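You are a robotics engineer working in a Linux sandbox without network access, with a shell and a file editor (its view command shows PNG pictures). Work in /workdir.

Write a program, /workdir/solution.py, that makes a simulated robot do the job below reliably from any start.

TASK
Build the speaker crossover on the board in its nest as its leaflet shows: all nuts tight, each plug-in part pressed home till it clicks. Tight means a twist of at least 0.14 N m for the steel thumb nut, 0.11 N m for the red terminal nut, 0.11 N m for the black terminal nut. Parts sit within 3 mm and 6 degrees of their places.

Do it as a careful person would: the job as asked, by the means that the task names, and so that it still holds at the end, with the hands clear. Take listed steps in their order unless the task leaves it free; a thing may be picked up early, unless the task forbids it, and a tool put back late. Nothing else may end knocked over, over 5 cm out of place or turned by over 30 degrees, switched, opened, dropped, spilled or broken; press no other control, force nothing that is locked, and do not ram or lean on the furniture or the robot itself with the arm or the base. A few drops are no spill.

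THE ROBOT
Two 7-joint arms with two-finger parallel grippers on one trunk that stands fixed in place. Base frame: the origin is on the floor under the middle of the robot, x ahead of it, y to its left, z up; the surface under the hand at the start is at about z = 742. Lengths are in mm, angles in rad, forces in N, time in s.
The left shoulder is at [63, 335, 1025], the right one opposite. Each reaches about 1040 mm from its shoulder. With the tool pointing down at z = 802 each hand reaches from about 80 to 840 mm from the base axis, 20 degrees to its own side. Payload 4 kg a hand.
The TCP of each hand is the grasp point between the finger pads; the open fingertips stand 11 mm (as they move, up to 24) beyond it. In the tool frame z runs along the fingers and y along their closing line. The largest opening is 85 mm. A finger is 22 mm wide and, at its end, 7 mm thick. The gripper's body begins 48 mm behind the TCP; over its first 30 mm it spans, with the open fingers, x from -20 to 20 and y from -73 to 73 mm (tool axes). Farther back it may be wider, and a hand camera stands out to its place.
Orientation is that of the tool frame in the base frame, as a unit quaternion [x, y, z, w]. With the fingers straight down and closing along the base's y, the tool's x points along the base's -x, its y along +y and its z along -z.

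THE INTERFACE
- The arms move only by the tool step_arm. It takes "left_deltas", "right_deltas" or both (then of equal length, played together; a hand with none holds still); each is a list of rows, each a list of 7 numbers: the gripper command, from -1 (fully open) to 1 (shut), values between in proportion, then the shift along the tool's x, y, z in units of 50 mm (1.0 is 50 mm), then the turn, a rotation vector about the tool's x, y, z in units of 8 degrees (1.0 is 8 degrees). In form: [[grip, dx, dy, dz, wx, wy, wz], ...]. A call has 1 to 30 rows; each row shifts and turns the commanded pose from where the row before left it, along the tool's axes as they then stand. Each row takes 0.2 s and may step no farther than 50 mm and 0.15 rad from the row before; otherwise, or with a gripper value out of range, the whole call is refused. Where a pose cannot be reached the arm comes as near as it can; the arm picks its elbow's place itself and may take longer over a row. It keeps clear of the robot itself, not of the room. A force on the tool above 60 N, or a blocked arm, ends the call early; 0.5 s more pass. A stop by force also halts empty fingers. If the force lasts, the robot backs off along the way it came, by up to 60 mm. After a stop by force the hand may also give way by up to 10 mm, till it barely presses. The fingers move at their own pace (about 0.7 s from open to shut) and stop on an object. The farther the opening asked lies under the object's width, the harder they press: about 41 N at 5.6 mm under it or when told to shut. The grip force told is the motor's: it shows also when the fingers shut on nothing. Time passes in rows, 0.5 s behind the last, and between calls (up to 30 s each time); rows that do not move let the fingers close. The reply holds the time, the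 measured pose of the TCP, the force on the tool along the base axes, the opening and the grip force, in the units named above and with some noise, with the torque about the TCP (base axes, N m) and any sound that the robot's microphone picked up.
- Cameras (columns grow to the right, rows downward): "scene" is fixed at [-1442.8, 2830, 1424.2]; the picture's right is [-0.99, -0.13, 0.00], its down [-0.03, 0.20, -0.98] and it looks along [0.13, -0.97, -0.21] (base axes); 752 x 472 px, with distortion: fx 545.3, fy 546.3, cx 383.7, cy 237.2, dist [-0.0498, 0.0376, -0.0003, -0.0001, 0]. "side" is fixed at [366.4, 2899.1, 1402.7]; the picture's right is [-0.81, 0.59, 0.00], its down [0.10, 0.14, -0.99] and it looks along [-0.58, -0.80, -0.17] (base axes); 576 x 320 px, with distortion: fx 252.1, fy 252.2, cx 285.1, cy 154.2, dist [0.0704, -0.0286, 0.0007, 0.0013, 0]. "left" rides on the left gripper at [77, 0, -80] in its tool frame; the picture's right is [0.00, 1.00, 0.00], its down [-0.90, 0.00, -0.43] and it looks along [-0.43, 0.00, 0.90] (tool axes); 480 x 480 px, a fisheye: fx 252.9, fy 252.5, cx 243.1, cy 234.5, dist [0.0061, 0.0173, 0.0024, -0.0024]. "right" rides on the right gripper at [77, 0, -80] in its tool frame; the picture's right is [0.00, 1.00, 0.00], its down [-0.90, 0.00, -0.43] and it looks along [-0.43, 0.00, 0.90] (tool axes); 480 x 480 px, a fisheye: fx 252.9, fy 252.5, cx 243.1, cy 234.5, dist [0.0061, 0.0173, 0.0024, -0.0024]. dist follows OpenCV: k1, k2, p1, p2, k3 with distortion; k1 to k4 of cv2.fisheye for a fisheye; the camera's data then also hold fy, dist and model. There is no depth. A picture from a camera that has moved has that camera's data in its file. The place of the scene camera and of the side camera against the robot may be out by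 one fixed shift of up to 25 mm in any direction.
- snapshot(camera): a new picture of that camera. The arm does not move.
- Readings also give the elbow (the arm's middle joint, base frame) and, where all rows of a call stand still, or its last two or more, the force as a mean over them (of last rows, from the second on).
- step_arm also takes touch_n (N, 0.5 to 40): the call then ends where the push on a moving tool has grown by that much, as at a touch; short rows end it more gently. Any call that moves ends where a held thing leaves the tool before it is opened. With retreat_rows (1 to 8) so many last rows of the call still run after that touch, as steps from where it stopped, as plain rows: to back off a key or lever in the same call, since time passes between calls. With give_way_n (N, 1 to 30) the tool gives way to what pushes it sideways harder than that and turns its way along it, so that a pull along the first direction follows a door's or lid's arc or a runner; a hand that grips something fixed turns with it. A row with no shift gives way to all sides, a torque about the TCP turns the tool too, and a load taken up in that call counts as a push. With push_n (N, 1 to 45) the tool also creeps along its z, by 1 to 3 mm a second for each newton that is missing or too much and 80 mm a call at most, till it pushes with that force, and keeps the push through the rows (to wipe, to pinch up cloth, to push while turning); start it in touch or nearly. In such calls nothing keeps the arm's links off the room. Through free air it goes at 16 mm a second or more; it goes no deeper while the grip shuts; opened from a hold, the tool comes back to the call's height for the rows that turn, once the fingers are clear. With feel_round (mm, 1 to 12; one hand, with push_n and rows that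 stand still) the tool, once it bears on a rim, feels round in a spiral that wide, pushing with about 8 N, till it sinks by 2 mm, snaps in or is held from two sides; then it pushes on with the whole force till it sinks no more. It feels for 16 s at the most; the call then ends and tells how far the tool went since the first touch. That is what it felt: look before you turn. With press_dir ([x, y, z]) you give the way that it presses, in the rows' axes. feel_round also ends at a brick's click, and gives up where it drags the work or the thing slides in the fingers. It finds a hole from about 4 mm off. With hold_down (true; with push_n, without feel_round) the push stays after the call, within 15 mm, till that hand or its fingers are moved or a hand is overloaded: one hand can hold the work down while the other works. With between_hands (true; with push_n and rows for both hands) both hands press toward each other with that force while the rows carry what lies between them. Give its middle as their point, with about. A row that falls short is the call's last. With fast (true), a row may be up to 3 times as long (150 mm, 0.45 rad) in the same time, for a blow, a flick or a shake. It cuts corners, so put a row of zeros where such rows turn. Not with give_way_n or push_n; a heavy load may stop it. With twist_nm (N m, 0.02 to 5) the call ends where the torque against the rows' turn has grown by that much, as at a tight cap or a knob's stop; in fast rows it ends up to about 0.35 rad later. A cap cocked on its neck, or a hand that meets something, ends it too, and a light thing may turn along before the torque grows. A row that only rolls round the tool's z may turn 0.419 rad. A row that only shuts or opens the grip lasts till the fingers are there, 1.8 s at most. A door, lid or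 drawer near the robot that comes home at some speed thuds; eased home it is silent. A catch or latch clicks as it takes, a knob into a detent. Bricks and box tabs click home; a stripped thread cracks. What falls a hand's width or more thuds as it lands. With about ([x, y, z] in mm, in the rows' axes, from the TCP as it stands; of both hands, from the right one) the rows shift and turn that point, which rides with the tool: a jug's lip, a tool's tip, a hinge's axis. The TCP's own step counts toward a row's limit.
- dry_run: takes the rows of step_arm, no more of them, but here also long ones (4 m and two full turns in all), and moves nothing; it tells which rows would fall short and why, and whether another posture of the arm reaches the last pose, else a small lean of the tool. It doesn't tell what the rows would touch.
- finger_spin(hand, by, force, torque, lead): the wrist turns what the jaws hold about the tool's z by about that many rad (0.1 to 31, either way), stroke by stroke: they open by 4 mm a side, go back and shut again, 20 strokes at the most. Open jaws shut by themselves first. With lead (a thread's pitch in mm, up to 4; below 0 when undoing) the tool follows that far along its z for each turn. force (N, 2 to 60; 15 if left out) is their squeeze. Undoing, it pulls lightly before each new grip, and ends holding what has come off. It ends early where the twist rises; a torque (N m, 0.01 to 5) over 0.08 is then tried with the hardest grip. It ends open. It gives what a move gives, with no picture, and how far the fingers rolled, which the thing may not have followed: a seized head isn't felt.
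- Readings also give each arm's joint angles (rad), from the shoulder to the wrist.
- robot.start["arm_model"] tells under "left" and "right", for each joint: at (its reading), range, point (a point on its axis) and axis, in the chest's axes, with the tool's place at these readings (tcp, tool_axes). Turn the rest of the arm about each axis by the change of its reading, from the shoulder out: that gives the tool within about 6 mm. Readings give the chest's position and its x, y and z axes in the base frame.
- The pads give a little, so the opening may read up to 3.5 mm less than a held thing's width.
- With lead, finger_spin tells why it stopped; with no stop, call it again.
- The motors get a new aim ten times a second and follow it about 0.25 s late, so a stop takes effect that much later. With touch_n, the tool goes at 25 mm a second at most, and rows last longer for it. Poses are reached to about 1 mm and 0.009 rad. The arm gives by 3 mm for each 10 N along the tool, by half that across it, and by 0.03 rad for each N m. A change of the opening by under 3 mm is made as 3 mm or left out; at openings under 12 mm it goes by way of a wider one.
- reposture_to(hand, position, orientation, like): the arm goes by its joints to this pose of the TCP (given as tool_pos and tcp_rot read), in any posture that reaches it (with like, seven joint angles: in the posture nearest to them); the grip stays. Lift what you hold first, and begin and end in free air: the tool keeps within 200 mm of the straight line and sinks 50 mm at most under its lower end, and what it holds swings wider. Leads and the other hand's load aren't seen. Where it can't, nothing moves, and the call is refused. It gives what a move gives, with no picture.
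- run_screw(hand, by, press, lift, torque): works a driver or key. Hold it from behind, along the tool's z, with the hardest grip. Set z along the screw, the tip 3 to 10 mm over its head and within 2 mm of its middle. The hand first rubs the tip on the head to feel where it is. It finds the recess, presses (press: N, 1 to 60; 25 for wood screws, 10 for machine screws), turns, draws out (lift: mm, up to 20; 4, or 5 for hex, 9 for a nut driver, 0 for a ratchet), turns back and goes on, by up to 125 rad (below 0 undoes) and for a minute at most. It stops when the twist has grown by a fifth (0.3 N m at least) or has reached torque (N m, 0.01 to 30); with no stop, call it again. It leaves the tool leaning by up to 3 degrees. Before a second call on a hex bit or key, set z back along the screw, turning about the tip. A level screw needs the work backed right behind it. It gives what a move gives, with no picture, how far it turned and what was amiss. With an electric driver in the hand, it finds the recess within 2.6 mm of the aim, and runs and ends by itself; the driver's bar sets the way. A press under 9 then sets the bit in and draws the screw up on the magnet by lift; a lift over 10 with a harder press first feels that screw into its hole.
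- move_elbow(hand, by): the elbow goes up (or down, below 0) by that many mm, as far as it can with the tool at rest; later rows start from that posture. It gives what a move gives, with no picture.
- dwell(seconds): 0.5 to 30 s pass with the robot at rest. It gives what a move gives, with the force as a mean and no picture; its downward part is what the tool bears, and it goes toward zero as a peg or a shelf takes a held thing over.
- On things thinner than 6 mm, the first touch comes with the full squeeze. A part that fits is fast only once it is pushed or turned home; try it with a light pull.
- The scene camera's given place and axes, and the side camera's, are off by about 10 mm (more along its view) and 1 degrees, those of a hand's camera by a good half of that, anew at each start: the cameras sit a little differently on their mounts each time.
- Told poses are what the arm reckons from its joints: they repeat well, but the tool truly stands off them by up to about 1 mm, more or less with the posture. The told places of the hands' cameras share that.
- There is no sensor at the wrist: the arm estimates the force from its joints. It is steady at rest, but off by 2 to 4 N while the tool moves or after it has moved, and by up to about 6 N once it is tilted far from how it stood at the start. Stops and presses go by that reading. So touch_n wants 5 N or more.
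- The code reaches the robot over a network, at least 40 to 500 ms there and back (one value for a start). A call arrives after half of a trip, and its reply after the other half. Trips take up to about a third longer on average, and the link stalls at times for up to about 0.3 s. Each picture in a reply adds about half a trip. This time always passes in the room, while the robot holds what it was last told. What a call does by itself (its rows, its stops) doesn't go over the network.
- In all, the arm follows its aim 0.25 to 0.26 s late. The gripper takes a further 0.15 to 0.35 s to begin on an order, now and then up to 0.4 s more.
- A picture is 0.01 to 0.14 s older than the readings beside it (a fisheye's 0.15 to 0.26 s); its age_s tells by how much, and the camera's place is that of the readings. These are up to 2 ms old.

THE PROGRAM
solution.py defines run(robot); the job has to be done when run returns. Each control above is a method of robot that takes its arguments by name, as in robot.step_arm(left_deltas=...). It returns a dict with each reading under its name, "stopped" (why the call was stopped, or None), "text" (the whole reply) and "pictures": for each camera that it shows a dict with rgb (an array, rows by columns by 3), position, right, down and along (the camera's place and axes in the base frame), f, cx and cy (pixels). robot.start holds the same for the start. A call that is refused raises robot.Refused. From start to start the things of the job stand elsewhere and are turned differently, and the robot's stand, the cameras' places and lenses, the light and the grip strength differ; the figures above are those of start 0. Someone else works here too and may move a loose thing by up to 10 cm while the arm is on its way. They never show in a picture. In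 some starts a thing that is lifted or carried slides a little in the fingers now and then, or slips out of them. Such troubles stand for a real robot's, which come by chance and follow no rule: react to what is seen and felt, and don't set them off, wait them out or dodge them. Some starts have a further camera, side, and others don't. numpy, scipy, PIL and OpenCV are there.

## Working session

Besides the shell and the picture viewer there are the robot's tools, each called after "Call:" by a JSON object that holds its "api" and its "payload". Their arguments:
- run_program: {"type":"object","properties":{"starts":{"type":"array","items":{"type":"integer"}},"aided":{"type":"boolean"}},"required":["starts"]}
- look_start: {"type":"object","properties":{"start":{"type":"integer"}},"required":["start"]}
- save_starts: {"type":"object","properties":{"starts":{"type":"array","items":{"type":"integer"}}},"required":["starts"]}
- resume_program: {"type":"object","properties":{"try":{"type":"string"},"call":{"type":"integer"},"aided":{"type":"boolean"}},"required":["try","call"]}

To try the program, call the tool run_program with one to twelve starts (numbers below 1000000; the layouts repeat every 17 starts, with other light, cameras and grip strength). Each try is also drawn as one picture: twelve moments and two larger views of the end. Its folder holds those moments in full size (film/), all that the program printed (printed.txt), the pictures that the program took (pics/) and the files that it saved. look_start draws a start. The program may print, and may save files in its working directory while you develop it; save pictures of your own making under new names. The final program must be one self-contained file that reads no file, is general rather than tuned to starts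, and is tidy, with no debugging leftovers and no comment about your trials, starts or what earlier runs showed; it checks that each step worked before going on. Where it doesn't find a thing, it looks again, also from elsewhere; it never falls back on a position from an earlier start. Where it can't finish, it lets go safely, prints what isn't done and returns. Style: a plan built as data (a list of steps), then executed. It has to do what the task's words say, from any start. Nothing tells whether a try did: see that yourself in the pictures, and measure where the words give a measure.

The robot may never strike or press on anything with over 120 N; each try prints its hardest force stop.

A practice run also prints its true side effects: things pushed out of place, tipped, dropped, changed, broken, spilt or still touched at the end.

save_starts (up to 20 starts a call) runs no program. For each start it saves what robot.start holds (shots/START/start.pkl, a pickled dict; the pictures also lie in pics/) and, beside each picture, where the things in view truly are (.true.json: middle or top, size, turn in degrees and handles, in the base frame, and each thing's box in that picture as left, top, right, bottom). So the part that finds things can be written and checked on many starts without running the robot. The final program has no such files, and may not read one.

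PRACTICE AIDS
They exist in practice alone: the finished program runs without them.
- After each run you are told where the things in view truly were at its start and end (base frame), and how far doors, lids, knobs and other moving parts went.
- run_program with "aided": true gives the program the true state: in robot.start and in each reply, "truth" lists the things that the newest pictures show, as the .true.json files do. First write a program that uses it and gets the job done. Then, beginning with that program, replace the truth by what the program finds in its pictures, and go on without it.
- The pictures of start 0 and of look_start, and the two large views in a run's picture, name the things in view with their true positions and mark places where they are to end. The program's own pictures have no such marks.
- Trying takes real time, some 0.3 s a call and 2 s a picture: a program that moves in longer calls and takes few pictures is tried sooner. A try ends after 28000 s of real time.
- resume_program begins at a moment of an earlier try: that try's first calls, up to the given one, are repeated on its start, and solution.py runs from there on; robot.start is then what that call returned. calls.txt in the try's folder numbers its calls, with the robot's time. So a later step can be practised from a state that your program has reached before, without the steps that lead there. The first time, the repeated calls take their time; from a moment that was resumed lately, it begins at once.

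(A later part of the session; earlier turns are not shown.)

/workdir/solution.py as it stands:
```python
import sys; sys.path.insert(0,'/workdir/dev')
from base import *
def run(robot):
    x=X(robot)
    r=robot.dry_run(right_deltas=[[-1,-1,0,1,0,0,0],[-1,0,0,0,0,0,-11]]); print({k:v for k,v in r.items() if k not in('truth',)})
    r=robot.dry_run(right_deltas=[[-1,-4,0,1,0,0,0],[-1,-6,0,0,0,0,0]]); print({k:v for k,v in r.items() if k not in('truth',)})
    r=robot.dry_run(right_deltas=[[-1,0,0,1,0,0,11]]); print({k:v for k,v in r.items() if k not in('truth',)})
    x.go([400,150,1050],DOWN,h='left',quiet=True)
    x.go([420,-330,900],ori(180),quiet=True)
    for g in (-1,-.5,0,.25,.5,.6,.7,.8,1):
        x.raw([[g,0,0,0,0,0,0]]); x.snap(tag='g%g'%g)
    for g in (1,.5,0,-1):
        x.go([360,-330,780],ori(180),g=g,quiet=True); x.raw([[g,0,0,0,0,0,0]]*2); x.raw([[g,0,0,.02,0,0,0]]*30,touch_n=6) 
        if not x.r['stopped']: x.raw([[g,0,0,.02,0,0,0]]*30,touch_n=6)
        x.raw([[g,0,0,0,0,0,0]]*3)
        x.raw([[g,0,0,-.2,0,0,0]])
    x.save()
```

```bash
cd /workdir; mkdir -p src; cat > src/10_head.py <<'EOF'
"""Builds the speaker crossover with the right hand, guided by that hand's camera.

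Lengths are in mm, angles in degrees, forces in N. A frame is a 4 x 4 matrix.
A hand pose is [x, y, z, yaw, tilt, roll]: at yaw 0 the camera is on the robot's
side of the fingers, and a positive tilt raises the camera.
"""
import itertools
from dataclasses import dataclass

import cv2
import numpy as np
from scipy import ndimage
from scipy.optimize import least_squares
from scipy.spatial.transform import Rotation


# ------------------------------------------------------------------ the kit


@dataclass(frozen=True)
class Kind:
    """A kind of part. Its frame is at its middle, with z up when it is mounted."""

    name: str
    size: tuple
    colour: tuple
    bore: float = 0.0

    @property
    def round(self):
        return self.bore > 0

    @property
    def half(self):
        return np.array(self.size) / 2


RED_NUT = Kind("red terminal nut", (20, 20, 18), (195, 48, 40), 6.6)
BLACK_NUT = Kind("black terminal nut", (20, 20, 18), (55, 55, 58), 6.6)
THUMB_NUT = Kind("steel thumb nut", (22, 22, 14), (170, 170, 165), 6.6)
LARGE_COIL = Kind("large coil", (56, 56, 26), (80, 80, 84), 8.0)
MEDIUM_COIL = Kind("medium coil", (44, 44, 22), (80, 80, 84), 8.0)
SMALL_COIL = Kind("small coil", (34, 34, 18), (80, 80, 84), 8.0)
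DISC = Kind("clamp disc", (27, 27, 8), (240, 238, 230), 7.4)
RED_CAP = Kind("red capacitor", (40, 22, 30), (195, 48, 40))
YELLOW_CAP = Kind("yellow capacitor", (32, 18, 26), (220, 180, 35))
BLUE_CAP = Kind("blue capacitor", (25, 14, 22), (75, 140, 205))
RESISTOR = Kind("white resistor", (18, 12, 34), (230, 225, 212))
FUSE = Kind("pink fuse", (20, 10, 20), (235, 115, 158))
LOW_PLUG = Kind("green LOW plug", (24, 16, 20), (75, 165, 85))
HIGH_PLUG = Kind("orange HIGH plug", (20, 14, 20), (250, 135, 45))


@dataclass(frozen=True)
class Step:
    """One part of the leaflet: how it goes on, and where, in the board's frame."""

    action: str
    kind: Kind
    x: float
    y: float
    seat: float = 0.0      # height of the part's underside when it is home
    entry: float = 5.0     # height of the stud's tip or the socket's rim
    twist: float = 0.0     # least twist of a tight nut, N m


PLAN = [
    Step("screw", BLACK_NUT, -64, 72, seat=12, entry=22, twist=0.11),
    Step("screw", RED_NUT, -64, 108, seat=12, entry=22, twist=0.11),
    Step("slide", LARGE_COIL, 46, 85, entry=46),
    Step("slide", MEDIUM_COIL, 46, 0, entry=42),
    Step("slide", SMALL_COIL, 46, -80, entry=38),
    Step("slide", DISC, 46, 85, seat=26, entry=46),
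    Step("slide", DISC, 46, 0, seat=22, entry=42),
    Step("slide", DISC, 46, -80, seat=18, entry=38),
    Step("screw", THUMB_NUT, 46, 85, seat=34, entry=46, twist=0.14),
    Step("screw", THUMB_NUT, 46, 0, seat=30, entry=42, twist=0.14),
    Step("screw", THUMB_NUT, 46, -80, seat=26, entry=38, twist=0.14),
    Step("plug", BLUE_CAP, -16, -92),
    Step("plug", BLUE_CAP, -16, -34),
    Step("plug", YELLOW_CAP, -16, 28),
    Step("plug", RED_CAP, -16, 92),
    Step("plug", HIGH_PLUG, -64, -106),
    Step("plug", LOW_PLUG, -64, -69),
    Step("plug", FUSE, -64, -32),
    Step("plug", RESISTOR, -64, 2),
    Step("plug", RESISTOR, -64, 35),
]
SOCKETS = [step for step in PLAN if step.action == "plug"]
KINDS = list(dict.fromkeys(step.kind for step in PLAN))

# The board's frame is at the middle of its top face, with x away from the robot.
BOARD_HALF = (85, 130)
NEST_HALF = (97, 142)
BOARD_COLOUR = (215, 165, 90)
RINGS = [(46, 85, 29.6), (46, 0, 23.7), (46, -80, 18.7)]
TRACKS = [(7.9, -76, 81), (-40.15, -102, 104)]
SOCKET_WALL, SOCKET_PLAY, SOCKET_HEIGHT, SOCKET_CHAMFER = 3.35, 0.4, 4.8, 3.0
MAT_TOP, BENCH_TOP = 742.0, 740.0
BOARD_TOP = MAT_TOP + 19


class Trouble(Exception):
    """A step did not work out."""


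# ------------------------------------------------------------------ geometry


def frame(position=(0, 0, 0), axes=None):
    result = np.eye(4)
    result[:3, 3] = position
    if axes is not None:
        result[:3, :3] = axes
    return result


def turn(vector):
    return Rotation.from_rotvec(np.array(vector, float), degrees=True).as_matrix()


def nudge(six):
    """The frame of a small shift and a turn about its own origin."""
    return frame(six[:3], turn(six[3:]))


def moved(thing, six):
    """A frame shifted along, and turned in place about, its parent's axes."""
    return frame(thing[:3, 3] + six[:3], turn(six[3:]) @ thing[:3, :3])


def apply(transform, points):
    return np.asarray(points, float) @ transform[:3, :3].T + transform[:3, 3]


def inverse(transform):
    return frame(-transform[:3, 3] @ transform[:3, :3], transform[:3, :3].T)


def unit(vectors):
    return vectors / (np.linalg.norm(vectors, axis=-1, keepdims=True) + 1e-12)


def heading(vector):
    return np.degrees(np.arctan2(vector[1], vector[0]))


def angle_between(a, b):
    return np.degrees(np.arccos(np.clip(unit(np.asarray(a, float)) @ unit(np.asarray(b, float)), -1, 1)))


def hides(eye, points, box, half):
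    """For each point, whether the box stands between it and the eye."""
    local = inverse(box)
    start = apply(local, eye)
    way = apply(local, points) - start + 1e-9
    first, second = (-half - start) / way, (half - start) / way
    enter, leave = np.minimum(first, second).max(-1), np.maximum(first, second).min(-1)
    return (enter < leave) & (enter < 1) & (leave > 0)


# ------------------------------------------------------------------ the hand's shape

UP = np.array([0, 0, 1.0])
FINGERS_DOWN = np.diag([-1.0, 1, -1])
CAMERA_MOUNT = frame((77, 0, -80), [[0, -0.90283, -0.43], [1, 0, 0], [0, -0.43, 0.90283]])
FULL_OPENING = 85.0
FINGER_HALF_WIDTH = 11.0
SHOULDER = np.array([63, -335, 1025.0])
WRIST_TO_TCP = 310.0
WRIST_REACH = (290, 722)


def hand_axes(yaw, tilt=0.0, roll=0.0):
    return Rotation.from_euler("ZYX", [yaw, tilt, roll], degrees=True).as_matrix() @ FINGERS_DOWN


def hand_frame(pose):
    return frame(pose[:3], hand_axes(*pose[3:]))


def hand_angles(axes):
    return Rotation.from_matrix(axes @ FINGERS_DOWN).as_euler("ZYX", degrees=True)


def fingertip(opening):
    """How far the fingertips stand beyond the TCP; they swing on links."""
    return np.sqrt(57.15 ** 2 - (opening / 2 - 6) ** 2) - 32.8


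def finger_boxes(opening):
    """The pads, their backs and the links, as (low corner, high corner) in the tool's frame."""
    gap, tip = opening / 2, fingertip(opening)
    boxes = []
    for low, high in (((-11, gap, tip - 38), (11, gap + 7.5, tip)),
                      ((-8, gap + 7, tip - 40), (8, gap + 14.5, tip - 6))):
        boxes += [(low, high), ((low[0], -high[1], low[2]), (high[0], -low[1], high[2]))]
    boxes += [((-20, -gap - 19, -100), (20, gap + 19, tip - 37)),
              ((-14, -gap - 33, -100), (14, gap + 33, tip - 44))]
    return [(np.array(low, float), np.array(high, float)) for low, high in boxes]


EOF
cat > src/20_view.py <<'EOF'
# ------------------------------------------------------------------ pictures


class View:
    """One picture of the hand's fisheye camera."""

    def __init__(self, picture, opening, mount_error):
        left, _, right = np.linalg.svd(np.array([picture["right"], picture["down"], picture["along"]]).T)
        self.told = frame(picture["position"], left @ right)
        self.tool = self.told @ inverse(CAMERA_MOUNT)
        self.rgb = np.asarray(picture["rgb"], np.float32)
        self.focal = np.array([picture["f"], picture["fy"]])
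        self.centre = np.array([picture["cx"], picture["cy"]])
        self.lens = np.r_[picture["dist"][::-1], 1]
        self.opening = opening
        self.calibrate(mount_error)

    def calibrate(self, mount_error):
        self.camera = self.told @ mount_error
        self.eye = self.camera[:3, 3]

    def pixels(self, seen):
        """The pixels of points given in the camera's frame."""
        aside = np.hypot(seen[..., 0], seen[..., 1]) + 1e-9
        angle = np.arctan2(aside, seen[..., 2])
        scale = angle * np.polyval(self.lens, angle * angle) / aside
        return seen[..., :2] * scale[..., None] * self.focal + self.centre

    def project(self, points):
        return self.pixels(apply(inverse(self.camera), points))

    def shows(self, points, solids=(), margin=1.0):
        """Which points lie in the picture and are not behind the fingers or other solids."""
        pixels = self.project(points)
        size = np.array(self.rgb.shape[1::-1])
        clear = ((pixels > 5) & (pixels < size - 6)).all(-1)
        clear &= np.linalg.norm(pixels - self.centre, axis=-1) < 0.555 * size[0]
        fingers = [(self.tool @ frame((low + high) / 2), (high - low) / 2 + margin)
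                   for low, high in finger_boxes(self.opening)]
        for box, half in [*fingers, *solids]:
            clear &= ~hides(self.eye, points, box, half)
        return clear

    def sample(self, pixels, image=None):
        grid = pixels.reshape(-1, pixels.shape[-2], 2).astype(np.float32)
        values = cv2.remap(self.rgb if image is None else image, grid[..., 0], grid[..., 1], cv2.INTER_LINEAR)
        return values.reshape(*pixels.shape[:-1], -1)

    def colours(self, points):
        return self.sample(self.project(points))


def plane_grid(low, high, step, z):
    """Points on a level plane; rows run along x and columns along y."""
    xs, ys = np.arange(low[0], high[0], step), np.arange(low[1], high[1], step)
    return np.stack(np.meshgrid(xs, ys, [float(z)], indexing="ij"), -1)[:, :, 0]


# ------------------------------------------------------------------ fitting outlines to pictures

ANY_EDGE, DARK_TO_BRIGHT, WHITE_LINE, DARK_LINE = range(4)


@dataclass
class Outline:
    """Points on a model's visible edges, each with the edge's direction and look."""

    points: np.ndarray
    along: np.ndarray
    style: np.ndarray

    @staticmethod
    def join(pieces):
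        return Outline(np.vstack([points for points, _, _ in pieces]),
                       np.vstack([np.broadcast_to(along, points.shape) for points, along, _ in pieces]),
                       np.concatenate([np.full(len(points), style) for points, _, style in pieces]))

    def only(self, chosen):
        return Outline(self.points[chosen], self.along[chosen], self.style[chosen])


def circle(middle, radius, count):
    """Points on a level circle, their outward directions and their tangents."""
    angles = (np.arange(count) + 0.5) * 2 * np.pi / count
    outward = np.stack([np.cos(angles), np.sin(angles), 0 * angles], 1)
    return np.array(middle, float) + radius * outward, outward, np.cross(UP, outward)


def match_edges(view, outline, seen, reach):
    """Looks across each model edge for the real one, up to `reach` pixels off."""
    pixels = view.pixels(apply(seen, outline.points))
    along = unit(view.pixels(apply(seen, outline.points + 0.1 * outline.along)) - pixels)
    across = along[:, ::-1] * (-1, 1)
    offsets = np.arange(-reach - 6, reach + 6.1, 0.25)
    line = pixels[:, None] + offsets[:, None] * across[:, None]
    profile = np.mean([view.sample(line + shift * along[:, None]) for shift in (-1, 0, 1)], 0)
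    profile = 16 * np.sqrt(profile + 4)

    def slope(values, width, order):
        return ndimage.gaussian_filter1d(values, 4 * width, axis=1, order=order) * (4 * width) ** order

    responses = [np.linalg.norm(slope(profile, 0.6, 1), axis=2), slope(profile.max(2), 0.7, 1),
                 -slope(profile[..., 2], 1, 2), 2 * slope(profile[..., 1], 1.8, 2)]
    response = np.choose(outline.style[:, None], responses)
    peak = np.zeros_like(response, bool)
    peak[:, 1:-1] = (response[:, 1:-1] >= response[:, :-2]) & (response[:, 1:-1] > response[:, 2:])
    merit = response * peak * (abs(offsets) <= reach) * (1 - 0.5 * (offsets / reach) ** 2)
    rows, best = np.arange(len(pixels)), np.clip(merit.argmax(1), 1, len(offsets) - 2)
    before, at, after = (response[rows, best + shift] for shift in (-1, 0, 1))
    found = merit[rows, best] > 2.5
    offset = offsets[best] + 0.125 * (before - after) / np.minimum(before - 2 * at + after, -1e-6)
    return outline.points[found], (pixels + offset[:, None] * across)[found], across[found]


def fit_outlines(views, outlines, seen, spread, reaches):
    """Finds the parameters for which `seen(view, parameters)` lays each outline on its picture.

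    `spread` tells how far each parameter is expected to lie from zero. Returns the
    parameters and the share of the outlines' points that came to lie on an edge.
    """
    spread = np.asarray(spread, float)
    free = spread > 0
    parameters = np.zeros(len(spread))
    pairs = [(view, outline) for view, outline in zip(views, outlines) if len(outline.points) >= 4]
    if not pairs:
        return parameters, 0.0

    def misfit(values, matches):
        parameters[free] = values
        gaps = [((view.pixels(apply(seen(view, parameters), points)) - pixels) * across).sum(1)
                for (view, _), (points, pixels, across) in zip(pairs, matches)]
        return np.concatenate([*gaps, 0.5 * values / spread[free]])

    for reach in reaches:
        matches = [match_edges(view, outline, seen(view, parameters), reach) for view, outline in pairs]
        solution = least_squares(misfit, parameters[free], args=(matches,), loss="cauchy",
                                 f_scale=0.2 * reach, max_nfev=12)
        gaps = misfit(solution.x, matches)[:-free.sum()]
    return parameters, (abs(gaps) < 0.8).sum() / sum(len(outline.points) for _, outline in pairs)


# ------------------------------------------------------------------ seeing the board


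def board_outline(view, board, solids=(), filled=(), margin=1.0):
    """The white rings, the copper tracks and the black socket frames."""
    eye = apply(inverse(board), view.eye)
    pieces = []
    for x, y, radius in RINGS:
        points, _, along = circle((x, y, 0), radius, 36)
        pieces.append((points, along, WHITE_LINE))
    for x, first, last in TRACKS:
        pieces.append((np.linspace((x, first, 0), (x, last, 0), 30), (0, 1, 0), DARK_LINE))
    for socket, outward in itertools.product(SOCKETS, np.array([(1, 0, 0), (0, 1, 0), (-1, 0, 0), (0, -1, 0)])):
        along = np.cross(UP, outward)
        half = socket.kind.half[[1, 0, 2]]
        side = (socket.x, socket.y, 0) + outward * half + np.linspace(-0.65, 0.65, 5)[:, None] * along * half
        beyond = (eye - side[2]) @ outward
        pieces.append((side + outward * SOCKET_WALL + UP * SOCKET_HEIGHT * (beyond < SOCKET_WALL), along, DARK_TO_BRIGHT))
        if socket not in filled:
            pieces.append((side + outward * SOCKET_PLAY + UP * SOCKET_CHAMFER * (beyond > 0), -along, DARK_TO_BRIGHT))
    outline = Outline.join(pieces)
    return outline.only(view.shows(apply(board, outline.points), solids, margin))


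def board_pattern(step):
    """A rough picture of the empty board from above."""
    grid = plane_grid(-np.array(BOARD_HALF), BOARD_HALF, step, 0)
    pattern = np.full(grid.shape, BOARD_COLOUR, np.float32)
    for socket in SOCKETS:
        outside = (abs(grid[..., :2] - (socket.x, socket.y)) - socket.kind.half[[1, 0]]).max(-1)
        pattern[outside < SOCKET_WALL] = 30
        pattern[outside < 0] = socket.kind.colour
    return pattern


def fine_detail(image):
    return cv2.GaussianBlur(image, (0, 0), 1) - cv2.GaussianBlur(image, (0, 0), 7)


def spot_board(view):
    """The board's rough frame, or None if the picture doesn't show it."""
    step = 2.0
    pattern = fine_detail(board_pattern(step))
    grid = plane_grid((-400, -450), (400, 450), step, 0)
    best, best_score = None, 0.45
    for yaw in range(-21, 22, 3):
        plane = frame((*view.tool[:2, 3], BOARD_TOP), turn((0, 0, yaw)))
        scores = cv2.matchTemplate(fine_detail(view.colours(apply(plane, grid))), pattern, cv2.TM_CCOEFF_NORMED)
        _, score, _, (column, row) = cv2.minMaxLoc(scores)
        if score > best_score:
            best, best_score = plane @ frame(grid[row, column] + (*BOARD_HALF, 0)), score
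    return best


def calibrate(views, board):
    """Fits the board's frame and the error of the camera's mount to pictures from all sides."""
    mount_error, support = np.eye(4), 0.0
    for margin, reaches in ((8, (14, 10, 7, 5)), (3, (4, 2.5, 2))):
        outlines = [board_outline(view, board, margin=margin) for view in views]

        def seen(view, change):
            return inverse(view.told @ mount_error @ nudge(change[:6])) @ moved(board, change[6:])

        change, support = fit_outlines(views, outlines, seen, [6, 6, 6, 1, 1, 1, 9, 9, 3, 0, 0, 3], reaches)
        mount_error, board = mount_error @ nudge(change[:6]), moved(board, change[6:])
        for view in views:
            view.calibrate(mount_error)
    return board, mount_error, support


EOF
cat > src/50_arm.py <<'EOF'
# ------------------------------------------------------------------ moving the arm


def between(start, end, stride, swing=7.5):
    """Evenly spaced poses from just after `start` to `end`."""
    change = np.subtract(end, start)
    count = max(1, int(np.ceil(max(np.linalg.norm(change[:3]) / stride, abs(change[3:]).sum() / swing) - 1e-6)))
    return [start + change * (index + 1) / count for index in range(count)]


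def rows_along(start, poses, grip):
    """The step_arm rows that lead from `start` through the poses."""
    frames = [hand_frame(pose) for pose in [start, *poses]]
    rows = []
    for before, after in zip(frames, frames[1:]):
        change = inverse(before) @ after
        spin = Rotation.from_matrix(change[:3, :3]).as_rotvec(degrees=True)
        rows.append([float(value) for value in (grip, *change[:3, 3] / 50, *spin / 8)])
    return rows


def bearing(position):
    """The direction of a place from the shoulder."""
    return heading(np.asarray(position)[:3] - SHOULDER)


class Arm:
    """The right arm, with the pose that it was last told (`aim`) and the one it has (`pose`)."""

    def __init__(self, robot):
        self.robot = robot
        self.reply = robot.start
        self.aim = self.pose
        self.grip = -1.0
        self.mount_error = np.eye(4)

    @property
    def pose(self):
        position = np.array(self.reply["right_tool_pos"])
        angles = hand_angles(Rotation.from_quat(self.reply["right_tcp_rot"]).as_matrix())
        wound = bearing(position) + 180 + np.degrees(self.reply["right_joint angles"][6])
        angles[0] += 360 * round((wound - angles[0]) / 360)
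        return np.r_[position, angles]

    @property
    def opening(self):
        return self.reply["right_width"]

    def look(self):
        return View(self.robot.snapshot(camera="right")["pictures"]["right"], self.opening, self.mount_error)

    def move(self, waypoints, stride=45.0, **options):
        """Goes straight from waypoint to waypoint; False if the arm stopped or fell short."""
        poses = [self.aim]
        for waypoint in waypoints:
            poses += between(poses[-1], np.asarray(waypoint, float), stride)
        for first in range(1, len(poses), 30):
            leg = poses[first:first + 30]
            self.reply = self.robot.step_arm(right_deltas=rows_along(self.aim, leg, self.grip), **options)
            self.aim = leg[-1]
            off = abs(self.pose - self.aim)
            if self.reply["stopped"] or off[:3].max() > 4 or off[3:].max() > 2.5:
                self.aim = self.pose
                return False
        return True


EOF
cat > dev/rec.py <<'EOF'
import pickle, time
class Rec:
    "records every call and reply of the robot"
    def __init__(s,robot):
        s.robot=robot; s.start=robot.start; s.Refused=robot.Refused; s.log=[('start',{},{k:v for k,v in robot.start.items() if k!='pictures'})]; s.f=open('trace.txt','w')
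    def __getattr__(s,name):
        def call(**kw):
            r=getattr(s.robot,name)(**kw); s.log.append((name,kw,r)); n=len(s.log)-1
            k={a:(len(b) if a.endswith('deltas') else b) for a,b in kw.items()}
            rd=' '.join(f"{a[6:9]}={r[a]}" for a in ('right_tool_pos','right_contact_force','right_width','right_grip_force') if a in r)
            ex={a:b for a,b in r.items() if not a.startswith(('left_','right_','chest','right joints allow','left joints allow','stopped in')) and a not in('text','truth','pictures','time','stopped','taken')}
            if name!='snapshot': s.f.write(f"#{n} t{r.get('time','')} {name} {k} {rd} {(r['stopped'] or '')[:110]} {ex or ''}\n")
            else: s.f.write(f"#{n} snapshot\n")
            s.f.flush(); return r
        return call
    def note(s,*a): s.f.write('   '+' '.join(str(x) for x in a)+'\n'); s.f.flush()
    def save(s): pickle.dump(s.log,open('log.pkl','wb'))
EOF
cat > dev/build.sh <<'EOF'
#!/bin/bash
# build.sh [extra.py]: joins src/ into dev/sol.py and solution.py (plus an experiment's tail)
cd /workdir; cat src/*.py > dev/sol.py; cat dev/sol.py $1 > solution.py; python3 -m py_compile solution.py
EOF
chmod +x dev/build.sh
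cat > dev/x_survey.py <<'EOF'
import sys; sys.path.insert(0,'/workdir/dev')
from rec import Rec
def look_pose(point,yaw,tilt,distance):
    return np.r_[np.asarray(point)-hand_axes(yaw,tilt)@(40,0,distance),yaw,tilt,0]
def run(robot):
    robot=Rec(robot); arm=Arm(robot)
    p=np.array(robot.start['left_tool_pos']); d=(np.array([350,300,1100])-p)*[-1,1,-1]/10/50
    robot.step_arm(left_deltas=[[-1,*map(float,d),0,0,0]]*10)
    arm.move([[560,-450,980,0,-10,0]])
    board=spot_board(arm.look()); B=board[:3,3]
    views=[]
    for yaw,tilt in ((0,-25),(90,20),(90,-20),(180,30),(180,0),(270,20),(270,-20)):
        ok=arm.move([look_pose(B,yaw,tilt,115)]); views.append(arm.look())
        if not ok: print('short',yaw,tilt)
    board,me,sup=calibrate(views,board); arm.mount_error=me; B=board[:3,3]
    print(np.round(B,1),np.round(me[:3,3],1),round(sup,2))
    for x,y,t in ((40,270,15),(40,20,15),(10,-230,15),(-100,-250,0),(-100,20,0),(-100,290,0),(-230,260,0),(-230,0,0),(-230,-250,0)):
        ok=arm.move([[B[0]+x,B[1]+y,B[2]+180,180,t,0]]); arm.look()
        if not ok: print('short',x,y)
    robot.save()
EOF
dev/build.sh dev/x_survey.py; python3 -c "
import sys;sys.path.insert(0,'dev')
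from sol import *; import pickle,time
np.set_printoptions(precision=2,suppress=True)
for i in (0,3,5,7):
    t=time.time(); b=spot_board(View(pickle.load(open(f'shots/{i}/start.pkl','rb'))['pictures']['right'],85,np.eye(4))); print(None if b is None else (b[:3,3],heading(b[:3,0])),time.time()-t)
    if i==0: b0=b
V=[View(l['pic'],85,np.eye(4)) for l in pickle.load(open('runs/004_start0/log.pkl','rb')) if l['tag']=='board']
t=time.time();b,m,s=calibrate(V,b0);print(b[:3,3],m[:3,3],s,time.time()-t)
"
```

```text
(array([ 573.62, -435.68,  761.  ]), np.float64(0.0)) 0.556530237197876
(array([ 568.06, -440.87,  761.  ]), np.float64(0.0)) 0.5134038925170898
(array([ 566.12, -485.59,  761.  ]), np.float64(0.0)) 0.5443122386932373
(array([ 614.27, -481.68,  761.  ]), np.float64(0.0)) 0.5301499366760254
[ 569.89 -435.02  760.48] [ 2.96 -0.21  4.74] 0.9463302752293578 1.313122034072876
```

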